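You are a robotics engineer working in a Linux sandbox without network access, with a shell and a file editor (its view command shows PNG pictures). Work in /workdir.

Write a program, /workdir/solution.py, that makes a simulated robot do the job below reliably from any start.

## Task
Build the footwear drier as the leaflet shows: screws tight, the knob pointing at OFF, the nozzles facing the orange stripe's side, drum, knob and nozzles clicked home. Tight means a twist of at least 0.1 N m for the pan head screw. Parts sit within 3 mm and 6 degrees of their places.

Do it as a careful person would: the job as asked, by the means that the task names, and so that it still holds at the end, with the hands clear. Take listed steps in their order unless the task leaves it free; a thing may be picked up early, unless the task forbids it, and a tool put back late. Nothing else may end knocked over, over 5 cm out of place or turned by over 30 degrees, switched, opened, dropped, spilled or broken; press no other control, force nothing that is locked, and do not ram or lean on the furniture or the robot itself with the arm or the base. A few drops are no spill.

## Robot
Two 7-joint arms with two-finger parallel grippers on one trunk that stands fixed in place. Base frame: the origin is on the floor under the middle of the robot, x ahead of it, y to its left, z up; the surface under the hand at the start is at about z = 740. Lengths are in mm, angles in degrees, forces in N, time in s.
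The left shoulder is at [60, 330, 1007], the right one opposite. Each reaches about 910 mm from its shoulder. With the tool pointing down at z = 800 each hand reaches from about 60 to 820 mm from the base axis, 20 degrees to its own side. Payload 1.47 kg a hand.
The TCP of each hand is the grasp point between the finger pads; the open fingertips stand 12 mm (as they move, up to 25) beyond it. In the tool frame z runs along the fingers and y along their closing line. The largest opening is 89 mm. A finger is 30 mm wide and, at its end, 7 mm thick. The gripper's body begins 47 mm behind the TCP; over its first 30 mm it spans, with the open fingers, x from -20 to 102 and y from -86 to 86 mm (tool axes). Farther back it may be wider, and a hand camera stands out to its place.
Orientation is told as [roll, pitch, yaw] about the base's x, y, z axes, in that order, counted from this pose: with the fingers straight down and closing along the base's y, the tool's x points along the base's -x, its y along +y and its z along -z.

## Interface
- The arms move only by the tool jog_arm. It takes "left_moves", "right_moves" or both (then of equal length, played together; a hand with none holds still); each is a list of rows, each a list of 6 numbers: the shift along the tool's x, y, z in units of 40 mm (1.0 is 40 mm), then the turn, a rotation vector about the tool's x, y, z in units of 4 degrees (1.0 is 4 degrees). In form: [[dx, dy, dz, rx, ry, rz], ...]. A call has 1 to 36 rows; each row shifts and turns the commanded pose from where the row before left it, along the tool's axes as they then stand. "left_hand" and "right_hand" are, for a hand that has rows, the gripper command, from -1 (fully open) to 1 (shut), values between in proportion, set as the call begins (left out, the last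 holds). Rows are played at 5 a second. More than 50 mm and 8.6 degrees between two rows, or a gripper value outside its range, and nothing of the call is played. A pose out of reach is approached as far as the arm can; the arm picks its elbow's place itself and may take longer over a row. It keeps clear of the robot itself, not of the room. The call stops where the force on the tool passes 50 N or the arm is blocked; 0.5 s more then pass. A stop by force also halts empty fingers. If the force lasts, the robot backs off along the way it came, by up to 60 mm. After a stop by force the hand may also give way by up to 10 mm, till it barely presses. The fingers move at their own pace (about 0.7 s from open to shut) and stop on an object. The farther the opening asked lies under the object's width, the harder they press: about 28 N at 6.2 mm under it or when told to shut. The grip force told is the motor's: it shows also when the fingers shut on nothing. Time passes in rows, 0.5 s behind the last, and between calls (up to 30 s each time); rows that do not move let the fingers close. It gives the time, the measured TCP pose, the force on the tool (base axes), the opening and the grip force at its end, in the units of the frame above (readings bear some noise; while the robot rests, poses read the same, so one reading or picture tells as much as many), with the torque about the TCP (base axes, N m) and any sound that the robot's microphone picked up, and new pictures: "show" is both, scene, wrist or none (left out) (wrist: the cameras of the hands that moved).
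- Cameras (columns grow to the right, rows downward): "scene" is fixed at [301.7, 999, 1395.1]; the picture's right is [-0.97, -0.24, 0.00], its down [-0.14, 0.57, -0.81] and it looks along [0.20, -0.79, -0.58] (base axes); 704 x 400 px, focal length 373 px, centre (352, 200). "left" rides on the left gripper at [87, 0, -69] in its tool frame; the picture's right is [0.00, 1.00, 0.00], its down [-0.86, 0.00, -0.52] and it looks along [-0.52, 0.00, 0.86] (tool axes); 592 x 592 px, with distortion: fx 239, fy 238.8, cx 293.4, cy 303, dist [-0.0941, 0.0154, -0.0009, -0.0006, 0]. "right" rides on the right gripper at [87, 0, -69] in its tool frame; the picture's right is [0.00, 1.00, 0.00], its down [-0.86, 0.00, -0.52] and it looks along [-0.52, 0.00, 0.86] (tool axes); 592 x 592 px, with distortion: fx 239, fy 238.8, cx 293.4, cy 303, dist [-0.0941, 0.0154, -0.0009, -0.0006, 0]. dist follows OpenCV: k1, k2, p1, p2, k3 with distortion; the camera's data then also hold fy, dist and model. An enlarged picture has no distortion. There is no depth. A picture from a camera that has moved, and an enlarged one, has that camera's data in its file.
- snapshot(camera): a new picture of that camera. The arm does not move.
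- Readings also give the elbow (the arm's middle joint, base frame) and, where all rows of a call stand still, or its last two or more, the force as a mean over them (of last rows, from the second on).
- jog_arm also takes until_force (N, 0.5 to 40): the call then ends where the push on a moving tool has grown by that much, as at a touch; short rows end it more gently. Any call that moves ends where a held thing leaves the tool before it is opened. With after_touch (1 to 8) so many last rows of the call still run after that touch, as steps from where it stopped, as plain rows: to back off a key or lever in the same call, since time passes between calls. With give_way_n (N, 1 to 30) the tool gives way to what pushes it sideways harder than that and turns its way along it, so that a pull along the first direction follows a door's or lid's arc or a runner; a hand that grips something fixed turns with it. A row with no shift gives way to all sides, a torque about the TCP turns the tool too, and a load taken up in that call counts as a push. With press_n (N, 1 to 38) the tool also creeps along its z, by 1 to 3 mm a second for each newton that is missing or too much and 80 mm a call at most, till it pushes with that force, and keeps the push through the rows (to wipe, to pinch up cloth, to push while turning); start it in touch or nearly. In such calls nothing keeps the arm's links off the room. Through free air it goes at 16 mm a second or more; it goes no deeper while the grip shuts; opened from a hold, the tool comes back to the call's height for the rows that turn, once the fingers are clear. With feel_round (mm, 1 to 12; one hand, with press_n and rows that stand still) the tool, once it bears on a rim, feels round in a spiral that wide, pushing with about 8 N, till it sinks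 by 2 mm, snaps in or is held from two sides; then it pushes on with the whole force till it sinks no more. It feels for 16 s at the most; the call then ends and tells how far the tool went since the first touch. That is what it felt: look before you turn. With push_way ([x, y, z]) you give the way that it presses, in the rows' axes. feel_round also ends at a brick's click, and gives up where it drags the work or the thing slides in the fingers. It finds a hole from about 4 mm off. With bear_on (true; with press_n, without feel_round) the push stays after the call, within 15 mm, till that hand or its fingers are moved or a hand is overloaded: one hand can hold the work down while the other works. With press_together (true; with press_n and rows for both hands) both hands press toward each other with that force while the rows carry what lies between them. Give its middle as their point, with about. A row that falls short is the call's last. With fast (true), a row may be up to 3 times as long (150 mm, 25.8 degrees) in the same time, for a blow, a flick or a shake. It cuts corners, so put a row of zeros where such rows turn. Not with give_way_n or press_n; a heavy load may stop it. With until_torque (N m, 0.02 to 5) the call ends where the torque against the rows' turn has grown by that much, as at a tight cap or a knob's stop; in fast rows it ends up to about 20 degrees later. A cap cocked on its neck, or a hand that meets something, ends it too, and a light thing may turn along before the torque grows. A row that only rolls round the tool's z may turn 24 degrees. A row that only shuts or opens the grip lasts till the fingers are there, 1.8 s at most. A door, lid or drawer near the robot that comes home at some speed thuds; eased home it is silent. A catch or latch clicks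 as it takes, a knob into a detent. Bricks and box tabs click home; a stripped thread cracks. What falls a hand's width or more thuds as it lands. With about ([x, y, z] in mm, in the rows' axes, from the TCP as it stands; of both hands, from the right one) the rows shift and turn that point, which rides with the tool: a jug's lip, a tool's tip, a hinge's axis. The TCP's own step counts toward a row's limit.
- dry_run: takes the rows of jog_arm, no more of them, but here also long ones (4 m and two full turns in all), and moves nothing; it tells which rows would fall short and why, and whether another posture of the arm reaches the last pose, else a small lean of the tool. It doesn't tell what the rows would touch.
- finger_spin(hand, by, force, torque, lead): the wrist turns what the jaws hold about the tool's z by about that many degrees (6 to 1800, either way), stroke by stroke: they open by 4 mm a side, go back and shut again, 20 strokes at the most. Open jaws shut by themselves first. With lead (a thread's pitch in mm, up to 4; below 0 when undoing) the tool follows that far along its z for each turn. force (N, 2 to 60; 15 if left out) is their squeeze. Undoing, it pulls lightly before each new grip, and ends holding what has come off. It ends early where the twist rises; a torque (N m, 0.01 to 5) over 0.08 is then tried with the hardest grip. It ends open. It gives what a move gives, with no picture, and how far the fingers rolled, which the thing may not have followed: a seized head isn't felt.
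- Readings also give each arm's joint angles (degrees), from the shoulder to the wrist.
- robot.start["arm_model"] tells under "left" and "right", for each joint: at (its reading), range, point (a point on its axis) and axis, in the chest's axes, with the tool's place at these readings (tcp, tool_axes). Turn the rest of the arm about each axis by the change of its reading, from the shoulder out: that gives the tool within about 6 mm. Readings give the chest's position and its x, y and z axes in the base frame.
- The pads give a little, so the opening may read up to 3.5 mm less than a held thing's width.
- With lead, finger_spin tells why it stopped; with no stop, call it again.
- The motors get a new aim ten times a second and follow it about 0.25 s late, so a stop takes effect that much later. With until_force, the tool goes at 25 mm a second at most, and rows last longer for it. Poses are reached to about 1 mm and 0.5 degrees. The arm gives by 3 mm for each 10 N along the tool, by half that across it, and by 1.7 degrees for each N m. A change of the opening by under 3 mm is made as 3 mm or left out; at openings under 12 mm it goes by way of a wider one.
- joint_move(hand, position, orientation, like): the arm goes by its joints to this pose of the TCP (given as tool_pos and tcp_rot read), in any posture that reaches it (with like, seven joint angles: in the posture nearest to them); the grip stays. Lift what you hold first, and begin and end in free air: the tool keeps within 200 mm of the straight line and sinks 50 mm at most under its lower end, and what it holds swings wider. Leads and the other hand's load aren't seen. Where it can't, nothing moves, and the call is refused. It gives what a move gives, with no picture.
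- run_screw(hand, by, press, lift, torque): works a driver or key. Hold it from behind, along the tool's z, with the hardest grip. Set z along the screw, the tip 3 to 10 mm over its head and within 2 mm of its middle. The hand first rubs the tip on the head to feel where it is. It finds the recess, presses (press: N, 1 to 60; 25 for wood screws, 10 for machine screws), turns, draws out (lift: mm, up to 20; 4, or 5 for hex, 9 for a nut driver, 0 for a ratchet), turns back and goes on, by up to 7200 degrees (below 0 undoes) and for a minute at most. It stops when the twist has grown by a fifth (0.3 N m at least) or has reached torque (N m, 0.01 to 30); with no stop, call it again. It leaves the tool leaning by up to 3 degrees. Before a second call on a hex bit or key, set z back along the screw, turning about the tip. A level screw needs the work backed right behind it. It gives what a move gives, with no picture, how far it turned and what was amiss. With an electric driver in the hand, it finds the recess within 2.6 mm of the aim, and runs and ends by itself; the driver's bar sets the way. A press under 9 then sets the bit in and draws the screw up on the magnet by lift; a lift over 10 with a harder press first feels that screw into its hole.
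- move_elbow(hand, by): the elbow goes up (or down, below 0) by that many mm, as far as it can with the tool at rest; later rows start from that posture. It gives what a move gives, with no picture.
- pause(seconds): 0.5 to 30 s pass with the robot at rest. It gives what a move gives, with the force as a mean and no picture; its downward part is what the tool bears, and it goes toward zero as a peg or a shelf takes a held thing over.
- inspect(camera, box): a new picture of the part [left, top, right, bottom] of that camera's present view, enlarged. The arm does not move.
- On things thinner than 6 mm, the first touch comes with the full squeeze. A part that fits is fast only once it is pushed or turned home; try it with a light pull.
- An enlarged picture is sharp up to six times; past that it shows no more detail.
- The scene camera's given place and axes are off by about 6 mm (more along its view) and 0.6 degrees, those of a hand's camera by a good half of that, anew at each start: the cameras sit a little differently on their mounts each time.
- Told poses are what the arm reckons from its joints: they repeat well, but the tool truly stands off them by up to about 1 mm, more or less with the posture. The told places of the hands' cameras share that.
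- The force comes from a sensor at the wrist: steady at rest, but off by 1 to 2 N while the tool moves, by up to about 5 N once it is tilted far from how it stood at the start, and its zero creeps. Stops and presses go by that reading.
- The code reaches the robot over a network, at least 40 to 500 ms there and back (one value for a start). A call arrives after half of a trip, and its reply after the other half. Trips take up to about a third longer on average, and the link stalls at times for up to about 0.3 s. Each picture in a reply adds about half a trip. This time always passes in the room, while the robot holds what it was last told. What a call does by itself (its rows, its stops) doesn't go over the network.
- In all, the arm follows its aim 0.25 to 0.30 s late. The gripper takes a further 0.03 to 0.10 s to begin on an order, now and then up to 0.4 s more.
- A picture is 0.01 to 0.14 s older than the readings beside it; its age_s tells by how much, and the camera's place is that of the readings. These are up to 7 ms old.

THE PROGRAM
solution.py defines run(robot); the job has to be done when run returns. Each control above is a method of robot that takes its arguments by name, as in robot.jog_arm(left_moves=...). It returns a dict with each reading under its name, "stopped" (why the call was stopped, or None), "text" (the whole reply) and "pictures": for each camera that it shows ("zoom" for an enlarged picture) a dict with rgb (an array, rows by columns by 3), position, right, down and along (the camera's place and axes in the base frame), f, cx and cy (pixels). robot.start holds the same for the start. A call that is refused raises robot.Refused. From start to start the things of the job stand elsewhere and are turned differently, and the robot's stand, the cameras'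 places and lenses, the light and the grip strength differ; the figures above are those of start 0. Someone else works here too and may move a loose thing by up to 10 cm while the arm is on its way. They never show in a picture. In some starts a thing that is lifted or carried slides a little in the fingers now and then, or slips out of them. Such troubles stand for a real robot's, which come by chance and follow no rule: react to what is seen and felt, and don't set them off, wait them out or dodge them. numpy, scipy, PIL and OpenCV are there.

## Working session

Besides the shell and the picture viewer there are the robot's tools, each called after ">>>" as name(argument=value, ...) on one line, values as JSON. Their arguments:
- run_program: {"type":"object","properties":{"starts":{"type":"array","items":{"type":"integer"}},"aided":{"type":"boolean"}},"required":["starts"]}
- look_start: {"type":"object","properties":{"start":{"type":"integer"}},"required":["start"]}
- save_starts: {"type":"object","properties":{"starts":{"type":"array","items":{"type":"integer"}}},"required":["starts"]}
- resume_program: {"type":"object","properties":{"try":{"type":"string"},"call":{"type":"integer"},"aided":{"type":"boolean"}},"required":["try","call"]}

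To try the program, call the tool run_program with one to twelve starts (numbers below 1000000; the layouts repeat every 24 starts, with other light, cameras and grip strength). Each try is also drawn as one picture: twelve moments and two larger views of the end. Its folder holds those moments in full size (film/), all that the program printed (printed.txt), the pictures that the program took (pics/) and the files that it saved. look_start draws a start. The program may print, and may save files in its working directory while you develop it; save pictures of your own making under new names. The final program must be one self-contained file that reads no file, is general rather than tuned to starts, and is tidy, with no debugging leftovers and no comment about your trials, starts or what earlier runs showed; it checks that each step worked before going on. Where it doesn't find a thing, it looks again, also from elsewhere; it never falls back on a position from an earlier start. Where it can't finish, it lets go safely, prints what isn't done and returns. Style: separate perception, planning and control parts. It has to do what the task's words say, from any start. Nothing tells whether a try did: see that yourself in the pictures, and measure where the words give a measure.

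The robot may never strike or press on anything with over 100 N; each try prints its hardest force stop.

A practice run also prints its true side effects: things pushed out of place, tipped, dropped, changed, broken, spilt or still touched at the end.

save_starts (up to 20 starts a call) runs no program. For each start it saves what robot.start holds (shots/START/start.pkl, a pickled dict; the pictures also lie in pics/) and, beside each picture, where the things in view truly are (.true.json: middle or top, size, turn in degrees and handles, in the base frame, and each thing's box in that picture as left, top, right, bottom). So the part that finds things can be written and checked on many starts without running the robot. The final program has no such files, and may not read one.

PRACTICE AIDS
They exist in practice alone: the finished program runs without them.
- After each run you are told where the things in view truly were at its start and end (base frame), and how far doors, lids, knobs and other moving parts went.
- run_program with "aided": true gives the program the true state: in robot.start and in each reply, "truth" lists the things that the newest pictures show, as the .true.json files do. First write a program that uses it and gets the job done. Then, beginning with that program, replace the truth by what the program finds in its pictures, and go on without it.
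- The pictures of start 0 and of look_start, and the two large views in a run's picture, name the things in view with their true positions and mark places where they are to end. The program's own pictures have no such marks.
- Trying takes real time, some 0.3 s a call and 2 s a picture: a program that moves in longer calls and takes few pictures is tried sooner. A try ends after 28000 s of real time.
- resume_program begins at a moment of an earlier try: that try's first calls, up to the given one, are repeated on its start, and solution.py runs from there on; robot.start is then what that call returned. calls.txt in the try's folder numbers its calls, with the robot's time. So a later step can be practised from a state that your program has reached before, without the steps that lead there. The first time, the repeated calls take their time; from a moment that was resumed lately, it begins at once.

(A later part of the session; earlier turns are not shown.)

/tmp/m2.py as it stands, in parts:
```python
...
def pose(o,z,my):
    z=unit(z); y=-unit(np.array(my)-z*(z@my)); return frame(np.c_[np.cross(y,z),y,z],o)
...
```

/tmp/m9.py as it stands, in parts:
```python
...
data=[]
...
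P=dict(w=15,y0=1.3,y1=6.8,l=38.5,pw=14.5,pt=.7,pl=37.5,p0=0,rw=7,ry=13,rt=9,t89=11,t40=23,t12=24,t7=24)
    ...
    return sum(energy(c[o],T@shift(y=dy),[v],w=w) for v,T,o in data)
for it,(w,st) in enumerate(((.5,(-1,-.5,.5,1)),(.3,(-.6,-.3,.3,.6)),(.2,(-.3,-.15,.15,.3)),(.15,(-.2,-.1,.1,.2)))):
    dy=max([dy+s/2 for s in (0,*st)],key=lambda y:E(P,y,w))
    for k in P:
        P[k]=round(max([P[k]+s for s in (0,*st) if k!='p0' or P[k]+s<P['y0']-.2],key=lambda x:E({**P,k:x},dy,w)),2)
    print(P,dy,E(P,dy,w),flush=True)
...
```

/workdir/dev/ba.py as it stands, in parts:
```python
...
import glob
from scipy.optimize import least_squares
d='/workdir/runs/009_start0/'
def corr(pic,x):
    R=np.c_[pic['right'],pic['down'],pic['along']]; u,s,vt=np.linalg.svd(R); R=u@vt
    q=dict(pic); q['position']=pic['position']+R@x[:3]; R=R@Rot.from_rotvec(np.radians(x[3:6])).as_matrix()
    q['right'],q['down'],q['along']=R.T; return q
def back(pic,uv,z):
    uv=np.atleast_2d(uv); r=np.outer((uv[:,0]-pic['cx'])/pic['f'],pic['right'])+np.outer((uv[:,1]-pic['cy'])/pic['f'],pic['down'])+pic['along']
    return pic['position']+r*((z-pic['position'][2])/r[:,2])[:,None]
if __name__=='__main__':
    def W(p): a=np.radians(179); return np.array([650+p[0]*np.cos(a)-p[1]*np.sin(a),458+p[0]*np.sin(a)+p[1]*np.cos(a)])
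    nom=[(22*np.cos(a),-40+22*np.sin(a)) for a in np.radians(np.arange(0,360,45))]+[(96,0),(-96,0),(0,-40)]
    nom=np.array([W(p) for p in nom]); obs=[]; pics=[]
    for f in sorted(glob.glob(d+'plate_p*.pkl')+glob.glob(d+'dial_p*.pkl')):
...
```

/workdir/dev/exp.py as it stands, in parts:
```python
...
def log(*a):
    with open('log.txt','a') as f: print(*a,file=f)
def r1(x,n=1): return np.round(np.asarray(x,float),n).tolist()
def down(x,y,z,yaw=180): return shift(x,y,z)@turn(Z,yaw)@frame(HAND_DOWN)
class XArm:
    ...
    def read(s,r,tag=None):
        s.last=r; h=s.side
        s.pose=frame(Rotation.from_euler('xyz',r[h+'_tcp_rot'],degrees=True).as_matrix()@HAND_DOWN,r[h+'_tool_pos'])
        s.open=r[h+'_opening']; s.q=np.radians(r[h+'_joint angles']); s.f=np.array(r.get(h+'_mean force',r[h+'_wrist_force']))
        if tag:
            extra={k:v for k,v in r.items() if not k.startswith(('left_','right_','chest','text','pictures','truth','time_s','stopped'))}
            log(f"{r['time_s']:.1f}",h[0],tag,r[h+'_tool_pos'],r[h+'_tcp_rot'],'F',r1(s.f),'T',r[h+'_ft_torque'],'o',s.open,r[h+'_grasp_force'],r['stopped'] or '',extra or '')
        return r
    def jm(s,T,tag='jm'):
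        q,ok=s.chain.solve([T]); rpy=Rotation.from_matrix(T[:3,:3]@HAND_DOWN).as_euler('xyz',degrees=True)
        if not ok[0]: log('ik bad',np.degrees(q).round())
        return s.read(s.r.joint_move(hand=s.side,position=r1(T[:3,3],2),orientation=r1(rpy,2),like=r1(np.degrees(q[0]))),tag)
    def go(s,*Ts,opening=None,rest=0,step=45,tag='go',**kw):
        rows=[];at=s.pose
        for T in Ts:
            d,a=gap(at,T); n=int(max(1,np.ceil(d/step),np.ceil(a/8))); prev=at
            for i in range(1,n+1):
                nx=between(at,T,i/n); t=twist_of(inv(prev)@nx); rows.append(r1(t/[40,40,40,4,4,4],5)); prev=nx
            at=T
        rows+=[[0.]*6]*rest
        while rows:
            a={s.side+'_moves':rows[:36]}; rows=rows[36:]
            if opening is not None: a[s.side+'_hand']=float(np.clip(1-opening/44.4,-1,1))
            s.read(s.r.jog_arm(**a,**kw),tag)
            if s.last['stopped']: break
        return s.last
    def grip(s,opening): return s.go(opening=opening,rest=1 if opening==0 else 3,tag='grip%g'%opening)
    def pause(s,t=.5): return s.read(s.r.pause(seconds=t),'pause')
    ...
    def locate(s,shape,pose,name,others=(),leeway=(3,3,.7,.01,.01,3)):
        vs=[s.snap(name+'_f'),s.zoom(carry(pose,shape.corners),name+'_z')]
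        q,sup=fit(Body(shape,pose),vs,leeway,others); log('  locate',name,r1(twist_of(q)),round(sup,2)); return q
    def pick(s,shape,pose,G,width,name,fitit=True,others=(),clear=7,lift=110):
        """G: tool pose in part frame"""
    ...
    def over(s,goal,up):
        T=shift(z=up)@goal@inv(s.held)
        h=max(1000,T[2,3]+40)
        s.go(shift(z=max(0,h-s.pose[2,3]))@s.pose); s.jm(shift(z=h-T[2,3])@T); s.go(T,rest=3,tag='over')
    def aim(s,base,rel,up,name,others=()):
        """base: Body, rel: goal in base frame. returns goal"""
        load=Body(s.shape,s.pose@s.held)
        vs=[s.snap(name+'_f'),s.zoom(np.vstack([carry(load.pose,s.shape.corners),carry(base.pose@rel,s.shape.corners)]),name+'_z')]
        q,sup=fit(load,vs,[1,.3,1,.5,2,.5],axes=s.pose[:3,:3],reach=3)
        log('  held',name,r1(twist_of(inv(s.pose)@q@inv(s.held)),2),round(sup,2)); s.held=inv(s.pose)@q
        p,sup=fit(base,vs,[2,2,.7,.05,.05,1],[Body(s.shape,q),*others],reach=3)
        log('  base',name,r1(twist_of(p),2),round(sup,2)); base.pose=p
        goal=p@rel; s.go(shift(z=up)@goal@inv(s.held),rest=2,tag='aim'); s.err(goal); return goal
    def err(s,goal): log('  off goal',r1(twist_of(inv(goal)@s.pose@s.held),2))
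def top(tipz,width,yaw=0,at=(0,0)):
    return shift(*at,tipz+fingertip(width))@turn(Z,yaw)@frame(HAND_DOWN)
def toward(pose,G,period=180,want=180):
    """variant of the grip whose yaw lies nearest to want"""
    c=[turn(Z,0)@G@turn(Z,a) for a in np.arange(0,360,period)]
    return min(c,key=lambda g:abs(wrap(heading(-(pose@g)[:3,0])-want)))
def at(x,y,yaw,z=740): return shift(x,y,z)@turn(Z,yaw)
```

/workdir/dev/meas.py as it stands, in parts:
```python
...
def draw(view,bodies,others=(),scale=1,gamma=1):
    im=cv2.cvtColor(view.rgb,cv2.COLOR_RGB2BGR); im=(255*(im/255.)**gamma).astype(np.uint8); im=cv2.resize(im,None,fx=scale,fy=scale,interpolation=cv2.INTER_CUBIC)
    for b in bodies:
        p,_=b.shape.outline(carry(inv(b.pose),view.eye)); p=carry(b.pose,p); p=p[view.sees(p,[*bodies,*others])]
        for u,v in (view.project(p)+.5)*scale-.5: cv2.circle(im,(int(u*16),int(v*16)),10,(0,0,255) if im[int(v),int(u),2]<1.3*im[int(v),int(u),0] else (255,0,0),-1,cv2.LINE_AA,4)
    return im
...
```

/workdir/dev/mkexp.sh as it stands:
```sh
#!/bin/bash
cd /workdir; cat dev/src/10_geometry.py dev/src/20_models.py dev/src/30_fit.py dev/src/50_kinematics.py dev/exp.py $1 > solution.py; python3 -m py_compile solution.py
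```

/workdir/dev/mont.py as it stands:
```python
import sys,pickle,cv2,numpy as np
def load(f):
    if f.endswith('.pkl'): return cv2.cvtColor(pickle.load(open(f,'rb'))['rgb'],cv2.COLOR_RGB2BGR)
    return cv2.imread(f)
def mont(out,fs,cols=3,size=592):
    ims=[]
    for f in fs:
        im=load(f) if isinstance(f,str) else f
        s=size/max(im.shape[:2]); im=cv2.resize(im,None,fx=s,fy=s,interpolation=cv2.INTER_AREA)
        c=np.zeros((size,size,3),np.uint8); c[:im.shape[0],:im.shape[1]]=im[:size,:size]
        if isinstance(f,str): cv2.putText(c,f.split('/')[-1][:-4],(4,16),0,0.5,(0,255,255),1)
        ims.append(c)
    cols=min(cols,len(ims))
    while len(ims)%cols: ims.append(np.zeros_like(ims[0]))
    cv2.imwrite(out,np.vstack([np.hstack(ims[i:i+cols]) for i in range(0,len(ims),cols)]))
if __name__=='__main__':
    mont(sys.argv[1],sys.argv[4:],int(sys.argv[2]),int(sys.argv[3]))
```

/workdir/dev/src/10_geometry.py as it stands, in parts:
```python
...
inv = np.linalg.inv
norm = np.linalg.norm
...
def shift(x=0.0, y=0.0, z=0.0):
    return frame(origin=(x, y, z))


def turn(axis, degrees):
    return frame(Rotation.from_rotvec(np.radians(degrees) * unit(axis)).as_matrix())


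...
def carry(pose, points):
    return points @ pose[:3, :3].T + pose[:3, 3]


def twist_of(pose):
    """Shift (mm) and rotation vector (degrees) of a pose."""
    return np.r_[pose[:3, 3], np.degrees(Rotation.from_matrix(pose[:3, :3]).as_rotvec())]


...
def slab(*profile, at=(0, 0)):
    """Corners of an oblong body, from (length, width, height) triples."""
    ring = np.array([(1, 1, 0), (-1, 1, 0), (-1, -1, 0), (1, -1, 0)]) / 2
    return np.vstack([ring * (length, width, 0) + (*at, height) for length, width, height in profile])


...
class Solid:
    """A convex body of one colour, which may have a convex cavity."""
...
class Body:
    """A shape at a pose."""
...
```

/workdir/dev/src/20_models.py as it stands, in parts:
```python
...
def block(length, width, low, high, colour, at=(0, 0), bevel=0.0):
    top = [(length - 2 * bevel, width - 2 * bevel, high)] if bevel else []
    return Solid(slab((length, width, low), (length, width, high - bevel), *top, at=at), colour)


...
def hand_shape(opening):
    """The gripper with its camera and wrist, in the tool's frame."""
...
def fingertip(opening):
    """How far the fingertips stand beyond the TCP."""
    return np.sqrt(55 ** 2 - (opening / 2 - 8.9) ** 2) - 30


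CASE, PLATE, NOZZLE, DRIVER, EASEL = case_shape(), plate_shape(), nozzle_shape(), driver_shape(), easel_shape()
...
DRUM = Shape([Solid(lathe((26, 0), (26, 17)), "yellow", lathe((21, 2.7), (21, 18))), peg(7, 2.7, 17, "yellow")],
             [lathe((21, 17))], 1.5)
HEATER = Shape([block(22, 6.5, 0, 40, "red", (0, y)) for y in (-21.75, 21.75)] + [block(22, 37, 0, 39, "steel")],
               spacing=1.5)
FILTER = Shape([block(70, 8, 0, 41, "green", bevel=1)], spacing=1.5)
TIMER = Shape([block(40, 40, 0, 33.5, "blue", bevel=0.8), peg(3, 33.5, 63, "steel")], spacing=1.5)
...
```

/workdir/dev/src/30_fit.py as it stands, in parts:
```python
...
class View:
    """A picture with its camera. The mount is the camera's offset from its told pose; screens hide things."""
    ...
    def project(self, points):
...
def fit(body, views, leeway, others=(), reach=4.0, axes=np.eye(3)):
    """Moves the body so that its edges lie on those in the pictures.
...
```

View /tmp/o.png

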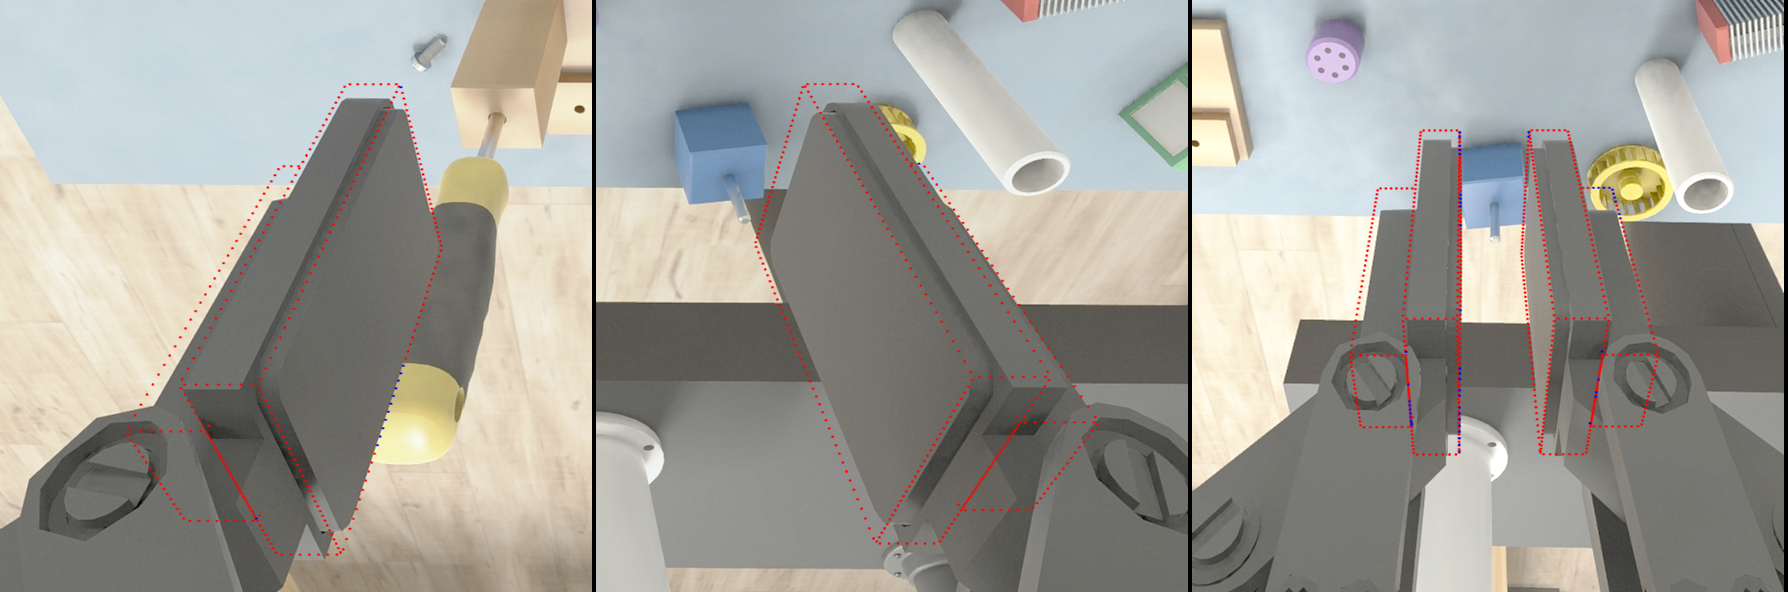

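```bash
cd /workdir && python3 - <<'EOF'
s=open('/tmp/m9.py').read()
s=s.replace("dy=0\n","""
from scipy.optimize import least_squares
obs=[(0,-1,'y1',0,(343,99)),(0,-1,'y0',0,(390,99)),(0,-1,'y1',1,(183,390)),(0,-1,'y0',1,(247,390)),(1,1,'y1',0,(266,103)),(1,1,'y0',0,(230,103)),(1,1,'y1',1,(468,388)),(1,1,'y0',1,(404,388)),
(5,-1,'y1',0,(231,141)),(5,-1,'y0',0,(259,141)),(5,-1,'y1',1,(217,321)),(5,-1,'y0',1,(254,321)),(5,1,'y0',0,(350,141)),(5,1,'y1',0,(378,141)),(5,1,'y0',1,(378,321)),(5,1,'y1',1,(415,321))]
K=['w','y0','y1','l','t89','t12']
def res(x):
    Q=dict(zip(K,x)); out=[]
    for i,s,y,low,uv in obs:
        v,T,o=data[i]; out+=list(v.project(carry(T,np.array([Q['w'],s*(o/2+Q[y])+x[-1],Q['t%d'%round(o)]-low*Q['l']])))-uv)
    return out
r=least_squares(res,[P[k] for k in K]+[0]); print(dict(zip(K+['dy'],r.x.round(2))),np.round(r.fun))
P.update(zip(K,r.x.round(2).tolist())); dy=r.x[-1]; P['t7']=P['t12']; P['t40']=P['t12']-1.1;P['pw']=P['w']-.7;P['pl']=P['l']-1
""").replace("((.5,(-1,-.5,.5,1)),(.3,(-.6,-.3,.3,.6)),","((.2,(-.3,-.15,.15,.3)),").replace("if k!='p0' or P[k]+s<P['y0']-.2","if k!='p0' or P[k]+s<P['y0']-.4")
open('/tmp/m9.py','w').write(s)
EOF
time python3 /tmp/m9.py 2>&1 | tail -12
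```

```text
[[-9.000e-04 -8.556e-01 -5.176e-01  8.705e+01]
 [ 1.000e+00 -1.100e-03  2.000e-04  0.000e+00]
 [-8.000e-04 -5.176e-01  8.556e-01 -6.960e+01]
 [ 0.000e+00  0.000e+00  0.000e+00  1.000e+00]]
[88.8, 88.8, 88.8, 88.8, 40.5, 12.5, 6.9]
{'w': np.float64(15.42), 'y0': np.float64(1.51), 'y1': np.float64(6.85), 'l': np.float64(37.87), 't89': np.float64(9.51), 't12': np.float64(22.41), 'dy': np.float64(0.25)} [ 2.  2. -3.  1.  3.  4. -0.  3.  7. -3.  2. -3. -4. -2.  1. -2. -1. -1.
  1. -1. -4.  1.  1.  1. -3. -1. -1. -1. -3.  1.  2.  0.]
{'w': 15.72, 'y0': 1.81, 'y1': 7.15, 'l': 37.57, 'pw': 14.57, 'pt': 0.4, 'pl': 37.17, 'p0': 0, 'rw': 7, 'ry': 12.85, 'rt': 8.85, 't89': 9.66, 't40': 21.31, 't12': 22.11, 't7': 22.11} 0.17481792636189042 600.9770094807255
{'w': 15.87, 'y0': 1.81, 'y1': 7.15, 'l': 37.57, 'pw': 14.87, 'pt': 0.1, 'pl': 37.47, 'p0': -0.15, 'rw': 7.3, 'ry': 12.85, 'rt': 8.85, 't89': 9.66, 't40': 21.46, 't12': 22.11, 't7': 21.81} 0.32481792636189044 874.38814628097
{'w': 15.77, 'y0': 1.81, 'y1': 7.05, 'l': 37.47, 'pw': 14.77, 'pt': 0.0, 'pl': 37.47, 'p0': -0.15, 'rw': 7.4, 'ry': 12.85, 'rt': 8.75, 't89': 9.66, 't40': 21.46, 't12': 22.11, 't7': 21.91} 0.37481792636189043 748.289713295569
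real	0m43.258s
user	0m43.132s
sys	0m0.096s
```

View /tmp/o.png

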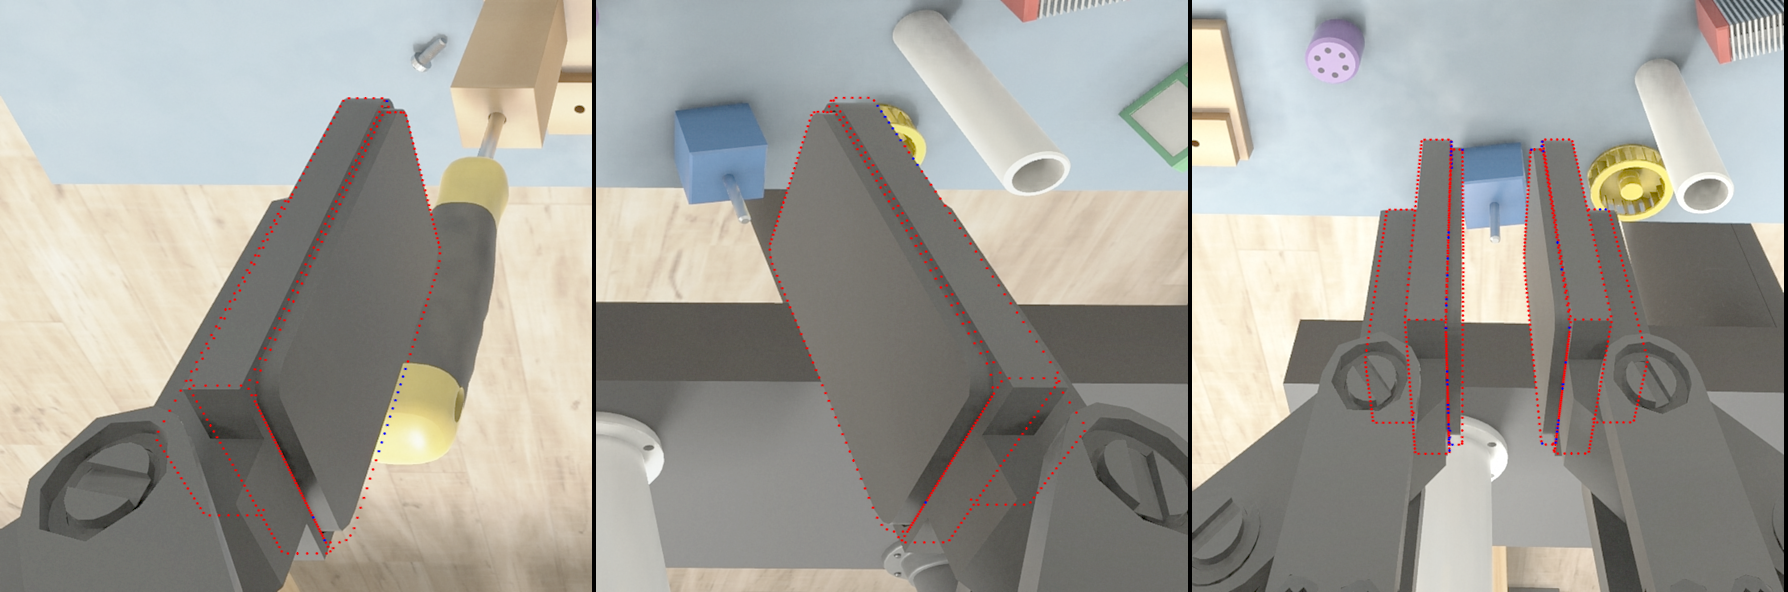

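```bash
cd /workdir && python3 - <<'EOF'
s=open('dev/exp.py').read()
s=s.replace("not k.startswith(('left_','right_','chest'","not k.startswith(('left_','right_','left joints','right joints','chest'")
s=s.replace("r['stopped'] or '',extra or '')","(r['stopped'] or '')[28:70],extra or '',[l for l in r['text'].split('\\n') if ':' not in l[:45] and l[:7]!='stopped'] or '')")
s=s.replace("s.read(s.r.jog_arm(**a,**kw),tag)","s.read(s.r.jog_arm(**a,**kw),tag if tag!='go' else None)\n            if s.last['stopped'] and tag=='go': s.read(s.last,'go!')")
s=s.replace("goal=p@rel; s.go(shift(z=up)@goal@inv(s.held),rest=2,tag='aim'); s.err(goal); return goal","""goal=p@rel; T=shift(z=up)@goal@inv(s.held)
        for i in range(3):
            s.go(T,rest=1)
            if norm((inv(goal)@s.pose@s.held)[:2,3])<.35: break
        s.err(goal); return goal
    def press(s,f,rows=5,**kw):
        return s.go(rest=rows,press_n=f,push_way=r1(-s.pose[2,:3],4),tag='press%g'%f,**kw)""")
open('dev/exp.py','w').write(s)
s=open('dev/src/20_models.py').read()
s=s.replace("return np.sqrt(55 ** 2 - (opening / 2 - 8.9) ** 2) - 30","return np.sqrt(55 ** 2 - (opening / 2 - 8.9) ** 2) - 32")
s=s.replace("""[block(22, 37, 0, 39, "steel")],""","""[Solid(slab((22, 37, 0), (22, 37, 39)), "steel", sharp=False)],""")
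open('dev/src/20_models.py','w').write(s)
EOF
cat > /tmp/e2.py <<'EOF'
def run(robot):
    L=XArm(robot,'left'); C=Body(CASE,at(684.1,135.9,92.2))
    L.go(shift(z=1020-L.pose[2,3])@L.pose); L.jm(down(620,680,1020)); L.go(down(620,680,770),opening=89,rest=2,tag='t')
    L.press(3); L.press(3); L.go(down(620,680,780),opening=0,rest=4,tag='t'); L.press(3); log(L.last['text'][-300:]); L.press(20); L.pause(); L.go(down(620,680,1020))
    L.jm(down(672,136,1020)); L.go(down(672,136,740+32+17+22+6),rest=2,tag='t')
    for f in (4,12,20,28,36): L.press(f)
    L.go(shift(z=70)@L.pose,opening=40,rest=3)
    L.locate(DRUM,at(672.3,135.8,0,770),'drum_done',[C],(1,1,3,.01,.01,.01))
    def put(shape,p,tip,w,yaw,rel,entry,name,others=(),want=180,at_=(0,0),period=180):
        G=toward(p,top(tip,w,yaw,at_),period,want)
        L.pick(shape,p,G,w,name)
        L.over(C.pose@rel,entry+10); g=L.aim(C,rel,entry+3,name+'_in',others)
        L.press(6); L.err(g); L.press(12); L.err(g); L.grip(w+8); L.go(shift(z=80)@L.pose,rest=3)
        q=L.locate(shape,g,name+'_done',[C],(1,1,2,1,1,1)); log('  rel',r1(twist_of(inv(g)@q),2))
    put(HEATER,at(531.7,155.5,16.7),20,50,0,shift(58,0,8)@turn(Z,0),14,'h1',want=200)
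    put(HEATER,at(416,-130,-77),20,50,0,shift(-58,0,8)@turn(Z,180),14,'h2',want=100)
    put(FILTER,at(451.1,45.2,-29.2),22,70,90,shift(0,60,8),14.5,'filter',want=240)
    put(TIMER,at(407.2,289.7,98.5),14,40,90,shift(0,-48,8),9,'timer',want=190)
    put(PLATE,at(650.9,457,178.5),7.5,38,0,shift(0,0,52),20,'plate',want=180,at_=(0,45))
EOF
dev/mkexp.sh /tmp/e2.py
```

```text
(no output)
```

>>> resume_program(try="010_start0", call=124)

```text
start 0: the program crashed; ended at 294 s after 100 calls; force stops 0; side effects: none; picture: runs/011_start0/film.png
truly, at the start (base frame, mm): drier case middle [693.0, 137.0, 769.0], turned 93.0 degrees; blower motor middle [554.0, 74.0, 755.0], turned -84.0 degrees; clockwork timer middle [407.0, 290.0, 771.0], turned 99.0 degrees; air filter middle [451.0, 46.0, 760.0], turned -29.0 degrees; heater block middle [532.0, 156.0, 760.0], turned 17.0 degrees; heater block middle [416.0, -130.0, 760.0], turned -77.0 degrees; socket plate middle [650.0, 458.0, 755.0], turned 179.0 degrees; scent pod middle [502.0, 382.0, 752.0], turned -112.0 degrees; long pipe middle [722.0, -224.0, 830.0], turned -88.0 degrees; long pipe middle [720.0, -160.0, 830.0], turned -88.0 degrees; short pipe middle [700.0, -347.0, 790.0], turned 9.0 degrees; short pipe middle [480.0, 195.0, 790.0], turned 31.0 degrees; blower drum middle [403.0, 202.0, 748.0], turned -160.0 degrees; pan head screw middle [512.0, 646.0, 744.0], turned 103.0 degrees; pan head screw middle [464.0, 589.0, 744.0], turned -103.0 degrees; timer knob middle [565.0, 260.0, 748.0], turned 122.0 degrees
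truly, at the end (base frame, mm): drier case middle [684.0, 136.0, 769.0], turned 92.0 degrees; clockwork timer middle [506.0, 273.0, 771.0], turned 99.0 degrees; air filter middle [624.0, 133.0, 769.0], turned 93.0 degrees; heater block middle [682.0, 194.0, 768.0], turned 93.0 degrees; heater block middle [687.0, 78.0, 768.0], turned -88.0 degrees; socket plate middle [650.0, 458.0, 755.0], turned 179.0 degrees; scent pod middle [502.0, 382.0, 752.0], turned -112.0 degrees; long pipe middle [722.0, -224.0, 830.0], turned -88.0 degrees; long pipe middle [720.0, -160.0, 830.0], turned -88.0 degrees; short pipe middle [700.0, -347.0, 790.0], turned 9.0 degrees; short pipe middle [480.0, 195.0, 790.0], turned 31.0 degrees; blower drum middle [672.0, 136.0, 779.0], turned -163.0 degrees; pan head screw middle [512.0, 646.0, 744.0], turned 103.0 degrees; pan head screw middle [464.0, 589.0, 744.0], turned -103.0 degrees; timer knob middle [565.0, 260.0, 748.0], turned 122.0 degrees; air nozzle middle [529.0, -44.0, 755.0], turned 73.0 degrees
Traceback (most recent call last):
  File "solution.py", line 709, in run
    put(TIMER,at(407.2,289.7,98.5),14,40,90,shift(0,-48,8),9,'timer',want=190)
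    ~~~^^^^^^^^^^^^^^^^^^^^^^^^^^^^^^^^^^^^^^^^^^^^^^^^^^^^^^^^^^^^^^^^^^^^^^^
  File "solution.py", line 703, in put
    L.over(C.pose@rel,entry+10); g=L.aim(C,rel,entry+3,name+'_in',others)
    ~~~~~~^^^^^^^^^^^^^^^^^^^^^
  File "solution.py", line 668, in over
    s.go(shift(z=max(0,h-s.pose[2,3]))@s.pose); s.jm(shift(z=h-T[2,3])@T); s.go(T,rest=3,tag='over')
                                                ~~~~^^^^^^^^^^^^^^^^^^^^^
  File "solution.py", line 623, in jm
    return s.read(s.r.joint_move(hand=s.side,position=r1(T[:3,3],2),orientation=r1(rpy,2),like=r1(np.degrees(q[0]))),tag)
                  ~~~~~~~~~~~~~~^^^^^^^^^^^^^^^^^^^^^^^^^^^^^^^^^^^^^^^^^^^^^^^^^^^^^^^^^^^^^^^^^^^^^^^^^^^^^^^^^^^^
Refused: it found no way there; nothing moved
```

```bash
cd /workdir && cut -c1-330 runs/011_start0/log.txt | sed 's/, /,/g' | grep -v " jm \| over "; tail -22 runs/011_start0/calls.txt | tr '\n' ';'
```

```text
153.4 l t [619.4,679.7,769.9] [-0.2,-0.2,179.8] F [-0.1,0.0,-0.8] T [0.05,-0.04,0.0] o 88.8 0.0   ["left joints allow a turn about the tool's z of: [160.0,-230.0]"]
155.1 l press3 [619.6,679.9,762.1] [-0.2,-0.2,179.8] F [-0.2,-0.1,-0.1] T [0.01,-0.03,0.0] o 88.8 0.1   ["left joints allow a turn about the tool's z of: [160.0,-230.0]"]
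156.8 l press3 [619.5,679.5,754.0] [-0.2,-0.2,179.8] F [-0.2,0.1,-0.1] T [0.01,-0.01,0.01] o 88.8 0.0   ["left joints allow a turn about the tool's z of: [160.0,-230.0]"]
158.5 l t [620.2,680.1,780.4] [0.0,0.0,-179.8] F [0.0,0.1,-0.1] T [-0.01,0.02,0.0] o 0.0 23.2   ["left joints allow a turn about the tool's z of: [160.0,-230.0]"]
160.2 l press3 [620.0,680.3,772.0] [0.0,-0.1,-179.8] F [-0.1,0.1,-0.1] T [0.01,-0.05,0.0] o 0.0 22.8   ["left joints allow a turn about the tool's z of: [160.0,-230.0]"]
ing: 88.8
right_grasp_force: 0.1
right_joint angles: [-19.4,-43.3,-0.9,134.4,-0.4,89.1,-20.2]
right_elbow: [-94.0,-277.2,1255.8]
left joints allow a turn about the tool's z of: [160.0,-230.0]
chest position: [-0.0,0.0,1007.1]
chest axes: [[1.0,0.0,0.0],[0.0,1.0,0.0],[0.0,0.0,1.0]]
161.9 l press20 [620.7,680.8,764.4] [-0.2,0.1,-179.8] F [-5.5,-3.1,11.0] T [-0.18,0.26,0.0] o 0.0 22.7   ["left joints allow a turn about the tool's z of: [160.0,-230.0]"]
163.0 l pause [620.7,680.8,764.4] [-0.2,0.1,-179.8] F [-9.7,-5.1,19.8] T [-0.19,0.27,0.0] o 0.0 22.8   
169.0 l t [672.4,137.1,816.6] [0.2,0.2,179.7] F [0.1,-0.2,-0.4] T [0.04,-0.01,-0.01] o 0.0 22.6   ["left joints allow a turn about the tool's z of: [210.0,-180.0]"]
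170.7 l press4 [673.5,136.7,812.5] [0.3,0.3,179.7] F [-0.8,-0.0,2.1] T [0.05,0.04,0.0] o 0.0 22.0   ["left joints allow a turn about the tool's z of: [210.0,-180.0]"]
172.3 l press12 [673.6,136.6,812.4] [0.4,0.3,179.6] F [-4.9,0.8,11.0] T [0.07,0.21,-0.02] o 0.0 22.3   ["left joints allow a turn about the tool's z of: [210.0,-180.0]"]
174.0 l press20 [673.6,136.6,812.3] [0.3,0.3,179.6] F [-9.9,2.4,19.2] T [0.12,0.3,-0.01] o 0.0 22.1   ["left joints allow a turn about the tool's z of: [210.0,-180.0]"]
175.7 l press28 [673.5,136.5,812.1] [0.3,0.4,179.6] F [-13.2,3.8,26.4] T [0.16,0.45,-0.02] o 0.0 22.4   ["left joints allow a turn about the tool's z of: [220.0,-180.0]"]
177.4 l press36 [673.1,136.4,811.5] [0.3,0.2,179.6] F [-18.6,5.4,34.5] T [0.21,0.57,-0.02] o 0.0 22.0  {'heard': 'snap'} ["left joints allow a turn about the tool's z of: [220.0,-180.0]"]
  locate drum_done [672.5,135.1,770.5,-0.0,0.0,0.0] 0.84
  locate h1 [531.8,155.6,739.9,-0.0,-0.0,16.5] 0.79
188.4 l desc [531.7,155.9,780.2] [-0.2,-0.1,-163.5] F [0.1,-0.5,-0.1] T [0.07,0.02,-0.01] o 64.0 0.0   ["left joints allow a turn about the tool's z of: [250.0,-180.0]"]
190.0 l grip0 [532.2,156.2,780.5] [0.3,0.0,-163.5] F [-0.2,-0.1,1.6] T [-0.05,0.02,0.0] o 50.0 28.4   ["left joints allow a turn about the tool's z of: [250.0,-180.0]"]
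192.1 l lift [531.3,155.6,889.8] [0.2,0.0,-163.6] F [-0.4,-0.1,-0.6] T [0.05,-0.01,0.0] o 50.0 27.8   ["left joints allow a turn about the tool's z of: [220.0,-140.0]"]
  held h1_in [-0.64,0.09,0.18,0.12,-1.24,0.0] 0.69
  base h1_in [683.96,135.02,739.84,-0.08,0.08,91.82] 0.53
  off goal [-0.11,-0.56,16.74,0.32,0.04,0.3]
203.3 l press6 [682.2,193.8,801.8] [0.2,1.0,-87.9] F [-3.6,0.6,4.2] T [0.02,-0.01,-0.01] o 50.0 27.6   ["left joints allow a turn about the tool's z of: [310.0,-90.0]"]
  off goal [-0.57,-0.52,13.24,0.22,0.14,0.3]
204.9 l press12 [682.1,193.8,801.7] [0.3,0.9,-87.9] F [-8.1,1.6,10.2] T [-0.01,0.0,-0.02] o 50.0 27.5   ["left joints allow a turn about the tool's z of: [310.0,-90.0]"]
  off goal [-0.64,-0.49,13.14,0.12,0.24,0.3]
206.9 l grip58 [682.3,193.6,801.5] [0.3,0.9,-87.9] F [-0.2,-0.1,-0.2] T [0.02,-0.01,0.01] o 58.0 0.1   ["left joints allow a turn about the tool's z of: [310.0,-90.0]"]
  locate h1_done [681.8,194.1,748.9,0.7,-0.1,92.2] 0.79
  rel [1.14,0.32,1.21,0.38,-0.58,0.33]
  locate h2 [415.7,-130.4,739.8,-0.0,-0.0,-77.7] 0.79
220.9 l desc [415.0,-129.9,779.8] [0.0,0.1,102.0] F [0.0,0.1,-0.2] T [-0.02,0.0,0.0] o 64.0 0.0   ["left joints allow a turn about the tool's z of: [180.0,-230.0]"]
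222.5 l grip0 [415.0,-130.0,780.1] [0.0,0.1,102.1] F [-0.0,0.1,-0.1] T [-0.03,0.0,0.0] o 50.0 27.6   ["left joints allow a turn about the tool's z of: [180.0,-230.0]"]
224.3 l lift [415.1,-130.4,890.5] [0.0,0.1,102.0] F [-0.4,0.2,-0.8] T [0.01,-0.05,-0.01] o 50.0 27.9   ["left joints allow a turn about the tool's z of: [160.0,-230.0]"]
  held h2_in [0.16,0.44,-0.0,-0.17,-1.43,-0.26] 0.76
  base h2_in [684.03,136.24,739.37,-0.07,0.13,91.89] 0.55
  off goal [-0.67,-0.17,17.39,-0.13,-0.04,-0.11]
236.8 l press6 [685.6,79.8,790.1] [0.1,1.6,91.3] F [0.1,0.1,-0.6] T [-0.04,-0.07,0.01] o 50.0 27.7   ["left joints allow a turn about the tool's z of: [120.0,-260.0]"]
  off goal [-0.78,-0.33,2.29,-0.23,0.06,-0.11]
238.5 l press12 [686.7,79.3,788.0] [0.0,1.5,91.5] F [-4.4,1.8,9.1] T [0.17,-0.07,0.17] o 50.0 27.7   ["left joints allow a turn about the tool's z of: [120.0,-260.0]"]
  off goal [-0.32,0.83,0.18,-0.13,0.16,0.09]
240.3 l grip58 [686.7,79.3,787.9] [0.0,1.5,91.5] F [-0.2,-0.1,-0.1] T [0.02,-0.04,0.0] o 58.0 0.0   ["left joints allow a turn about the tool's z of: [120.0,-260.0]"]
  locate h2_done [687.5,77.5,748.1,-0.1,-1.1,-88.6] 0.79
  rel [0.83,1.54,0.65,0.68,-0.64,-0.49]
  locate filter [451.7,45.0,740.9,-0.0,0.0,-29.2] 0.77
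253.8 l desc [451.0,45.9,778.1] [0.2,0.1,-118.8] F [0.1,-0.1,-0.3] T [0.01,-0.02,0.0] o 84.0 0.0   ["left joints allow a turn about the tool's z of: [310.0,-120.0]"]
255.4 l grip0 [451.0,45.8,778.4] [0.2,0.1,-118.8] F [-0.0,-0.1,-0.1] T [0.05,-0.02,0.0] o 69.6 27.5   ["left joints allow a turn about the tool's z of: [310.0,-120.0]"]
257.3 l lift [451.4,45.8,888.9] [0.0,0.1,-118.8] F [-0.2,0.1,-0.1] T [-0.01,0.0,-0.01] o 69.6 28.0   ["left joints allow a turn about the tool's z of: [270.0,-80.0]"]
ik bad [[  19.   25.   -0.   79.   -0.   77. -158.]]
  held filter_in [-0.55,-0.52,0.47,0.22,-1.21,0.25] 0.74
  base filter_in [684.17,135.47,739.33,-0.09,0.14,91.95] 0.48
  off goal [0.67,0.56,17.42,0.45,0.09,0.4]
272.2 l press6 [624.4,133.6,796.4] [0.2,1.4,2.9] F [0.3,0.1,2.3] T [0.08,0.0,-0.01] o 69.6 27.6   ["left joints allow a turn about the tool's z of: [40.0,-360.0]"]
  off goal [0.45,-1.0,11.02,0.05,0.08,0.3]
273.9 l press12 [624.4,133.2,786.4] [0.2,1.4,2.9] F [-0.0,-0.1,4.5] T [0.29,-0.05,0.07] o 69.6 27.8   ["left joints allow a turn about the tool's z of: [40.0,-360.0]"]
  off goal [0.07,-0.99,1.02,0.05,0.08,0.3]
275.8 l grip78 [624.5,133.2,786.5] [0.2,1.3,2.9] F [-0.1,-0.3,0.0] T [0.06,-0.03,0.0] o 78.4 0.1   ["left joints allow a turn about the tool's z of: [40.0,-360.0]"]
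  locate filter_done [624.8,133.4,749.4,-0.1,-0.4,92.4] 0.78
  rel [-0.12,-0.63,2.03,-0.34,-0.31,0.47]
  locate timer [405.1,289.7,740.1,0.0,0.0,89.5] 0.17
289.2 l desc [405.0,289.6,776.0] [-0.2,0.0,179.7] F [0.0,-0.2,-0.4] T [0.05,-0.01,0.01] o 54.5 0.1   ["left joints allow a turn about the tool's z of: [180.0,-160.0]"]
290.5 l grip0 [405.1,289.6,776.2] [-0.2,0.0,179.7] F [-0.0,-0.3,-0.4] T [0.04,0.01,0.0] o 0.0 22.7   ["left joints allow a turn about the tool's z of: [180.0,-160.0]"]
292.4 l lift [405.0,289.8,886.5] [-0.1,0.2,179.7] F [-0.4,-0.1,-0.0] T [0.02,-0.01,-0.01] o 0.0 22.8   ["left joints allow a turn about the tool's z of: [230.0,-220.0]"]
ik bad [[ 16.  65.   0.  11.  -0. 103.  18.]]
202 266.7 s jog_arm;203 266.9 s snapshot;204 267.1 s inspect;205 268.3 s jog_arm;206 269.4 s jog_arm;207 270.5 s jog_arm;208 272.2 s jog_arm;209 273.9 s jog_arm;210 275.8 s jog_arm;211 277.4 s jog_arm;212 277.6 s snapshot;213 277.9 s inspect;214 279.4 s jog_arm;215 283.7 s joint_move;216 285.8 s jog_arm;217 285.9 s snapshot;218 286.2 s inspect;219 287.4 s jog_arm;220 289.2 s jog_arm;221 290.5 s jog_arm;222 292.4 s jog_arm;223 293.7 s jog_arm;
```

```bash
cd /workdir && cat > /tmp/m10.py <<'EOF'
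import os; os.environ['OPENBLAS_NUM_THREADS']='1'
exec(open('/workdir/dev/meas.py').read())
for f in ('20_models','50_kinematics'): exec(open(f'/workdir/dev/src/{f}.py').read())
exec(open('/workdir/dev/exp.py').read())
d='/workdir/runs/011_start0/'
m=np.load('/workdir/dev/mountL.npy')
ld=lambda n:pickle.load(open(d+n+'.pkl','rb'))
def VV(n):
    p=ld(n); sh=hand_shape(p['opening']); sh.solids.pop(-2); return View(p,m,[Body(sh,p['tool'])])
ims=[]
for n,sh,G in (('h1_in',HEATER,top(20,50,0)),('h2_in',HEATER,top(20,50,0)),('filter_in',FILTER,top(22,70,90))):
    T=ld(n+'_f')['tool']; vs=[VV(n+'_f'),VV(n+'_z')]
    for lw in ([1,.3,1,.5,2,.5],[2,2,2,3,3,3],[2,2,2,.01,.01,.01]):
        q,s=fit(Body(sh,T@inv(G)),vs,lw,axes=T[:3,:3],reach=3); print(n,twist_of(inv(T)@q@G).round(2),round(s,2))
        if lw[0]==1: q0=q
    C,s=fit(Body(CASE,at(684.1,135.9,92.2)),vs,[2,2,2,1,1,1],[Body(sh,q0)],reach=3); print('  case',C[:3,3].round(2),twist_of(inv(at(684.1,135.9,92.2))@C)[3:].round(2),s)
    if n!='h2_in': ims+=[draw(v,[Body(sh,q0),Body(CASE,C)],gamma=.6) for v in vs]
mont('/tmp/o.png',ims,2,700)
EOF
python3 /tmp/m10.py
```

```text
h1_in [-0.28  0.21 -0.48 -0.05 -1.84 -0.39] 0.72
h1_in [-0.28  0.22 -0.47 -0.1  -1.84 -0.65] 0.72
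h1_in [-1.9   0.53  0.28  0.   -0.   -0.  ] 0.68
  case [683.71 134.02 739.17] [ 0.26  0.54 -0.36] 0.5508998230335802
h2_in [ 0.68 -0.17 -0.25 -0.21 -1.56 -0.41] 0.75
h2_in [ 0.7  -0.18 -0.24 -0.29 -1.62 -0.62] 0.76
h2_in [-0.11 -0.11 -0.2  -0.   -0.   -0.  ] 0.73
  case [683.92 136.24 739.36] [ 0.29  0.16 -0.32] 0.5525788733232465
filter_in [-1.46 -0.04  0.06 -0.04 -0.95  0.15] 0.72
filter_in [-1.56 -0.    0.14  0.03 -0.9   0.25] 0.72
filter_in [-2.37  0.03  0.75 -0.   -0.    0.  ] 0.68
  case [685.9  135.25 739.71] [-0.89 -0.1   0.06] 0.4927896863986216
```

View /tmp/o.png

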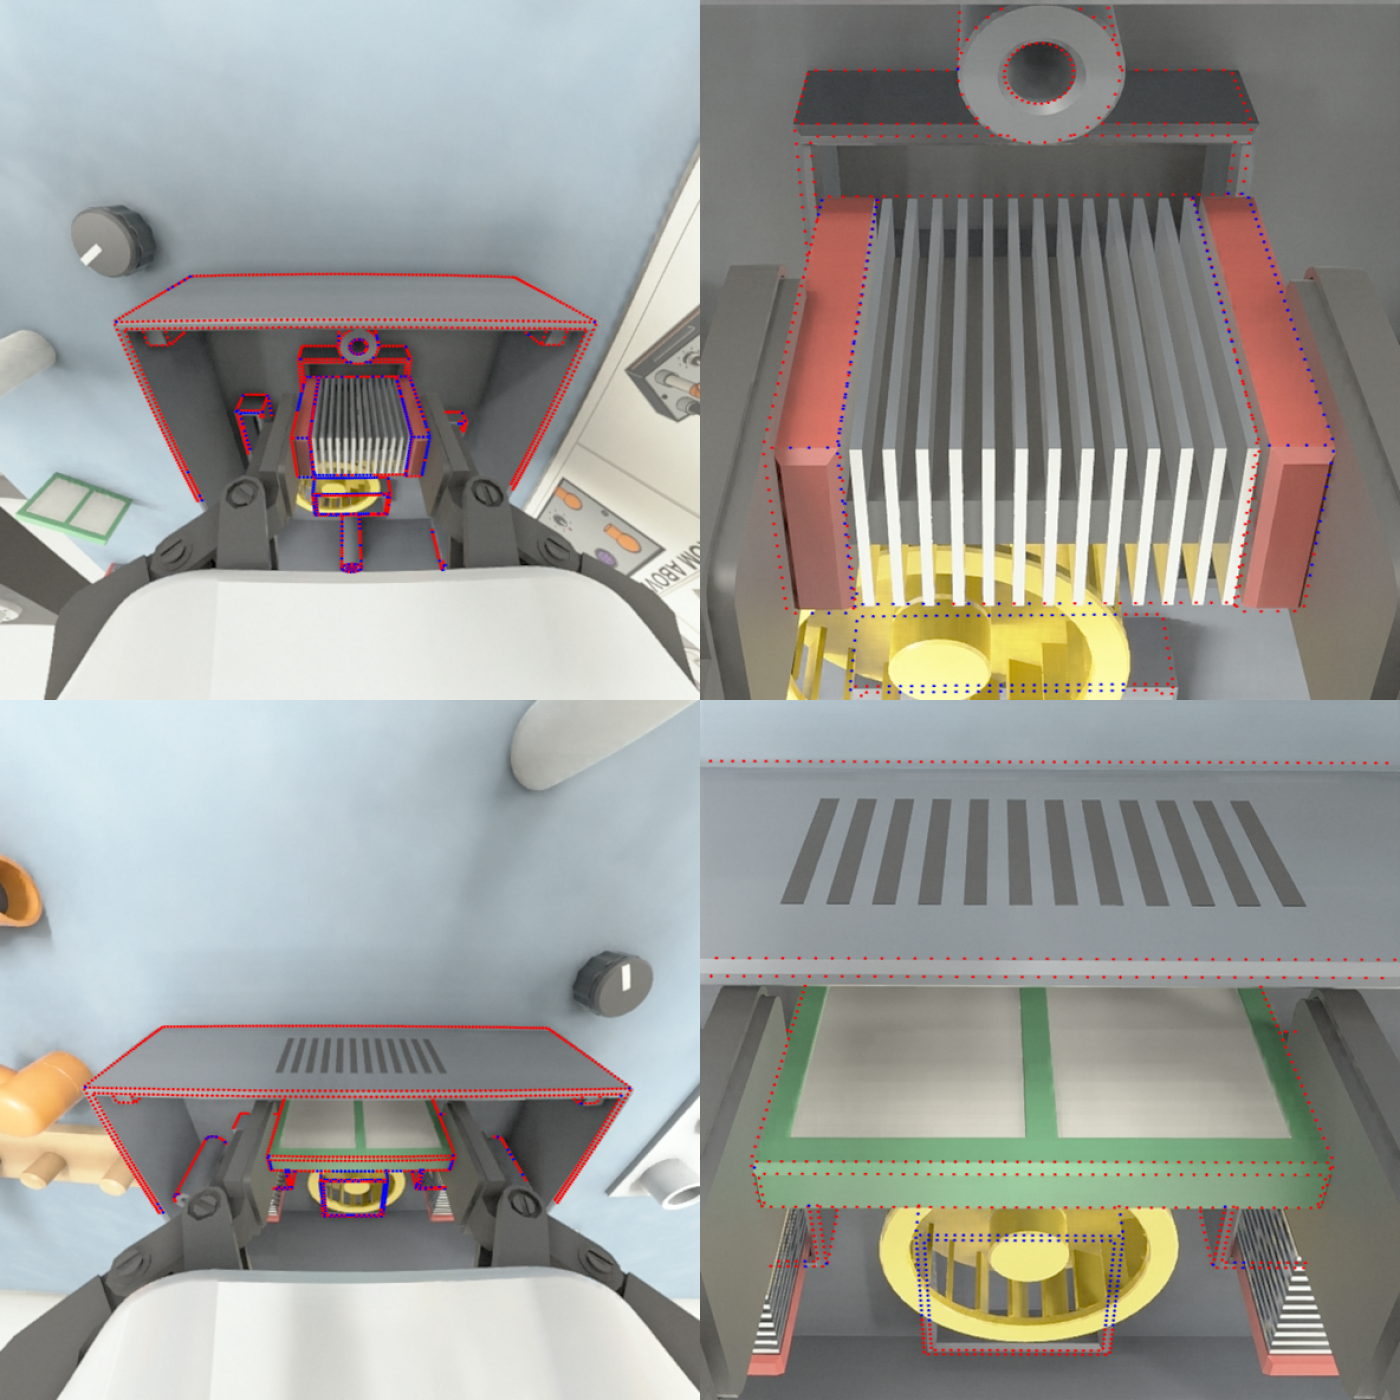

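```bash
cd /workdir && python3 - <<'EOF'
s=open('dev/exp.py').read()
s=s.replace("if ':' not in l[:45] and l[:7]!='stopped'","if ':' not in l[:55] and l[:7]!='stopped'")
s=s.replace("[1,.3,1,.5,2,.5]","[1,.3,1,.01,.01,.01]").replace("[2,2,.7,.05,.05,1]","[2,2,.7,.02,.02,1]")
s=s.replace("def press(s,f,rows=5,**kw):","def press(s,f,rows=10,**kw):")
open('dev/exp.py','w').write(s)
s=open('dev/src/20_models.py').read()
s=s.replace("** 2) - 32","** 2) - 30")
open('dev/src/20_models.py','w').write(s)
EOF
cat > /tmp/e3.py <<'EOF'
def run(robot):
    L=XArm(robot,'left'); C=Body(CASE,at(684.1,135.9,92.2))
    L.jm(down(640,380,960)); L.pause(1)
    g=np.random.default_rng(0); cmd=L.pose.copy(); out=[]
    def raw(d,n=1,rest=1,**kw):
        nonlocal cmd
        t=cmd[:3,:3].T@np.array(d,float)/40/n
        L.read(robot.jog_arm(left_moves=[r1(t,5)+[0,0,0]]*n+[[0]*6]*rest,**kw)); cmd=shift(*d)@cmd
        e=L.pose[:3,3]-cmd[:3,3]; L.read(robot.pause(seconds=.7)); out.append(f"{r1(d)}n{n}: {r1(e)} {r1(L.pose[:3,3]-cmd[:3,3])}")
    for i in range(6): raw(g.normal(0,1,3)*[1,1,0])
    for i in range(6): raw([0,0,-5])
    for i in range(4): raw([0,0,-5],5)
    for i in range(5): raw([0,.25,0])
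    for i in range(5): raw([-.25,0,0])
    for i in range(4): raw(g.normal(0,20,3)*[1,1,0],2,3)
    log('\n'.join(out))
    def put(shape,p,tip,w,yaw,rel,entry,name,others=(),want=180,at_=(0,0),period=180,off=(0,0)):
        G=toward(p,top(tip,w,yaw,at_),period,want)
        L.pick(shape,p,G,w,name)
        L.over(C.pose@rel,entry+10); g=L.aim(C,rel,entry+3,name+'_in',others)
        if any(off):
            L.go(shift(*off)@L.pose); L.press(5); L.err(g); L.press(10,3,feel_round=4); log(L.last['text'][-400:]);L.err(g)
        L.press(6,20); L.err(g); L.press(10,5,give_way_n=2); L.err(g); L.grip(w+8); L.go(shift(z=80)@L.pose,rest=3)
        q=L.locate(shape,g,name+'_done',[C] if shape!=PLATE else [],(1,1,2,1,1,1)); log('  rel',r1(twist_of(inv(g)@q),2))
    put(TIMER,at(506,273,99),14,40,90,shift(0,-48,8),9,'timer',want=190,off=(2,2))
    put(PLATE,at(650.9,457,178.5),7.5,38,0,shift(0,0,52),20,'plate',want=180,at_=(0,45))
EOF
dev/mkexp.sh /tmp/e3.py
```

```text
(no output)
```

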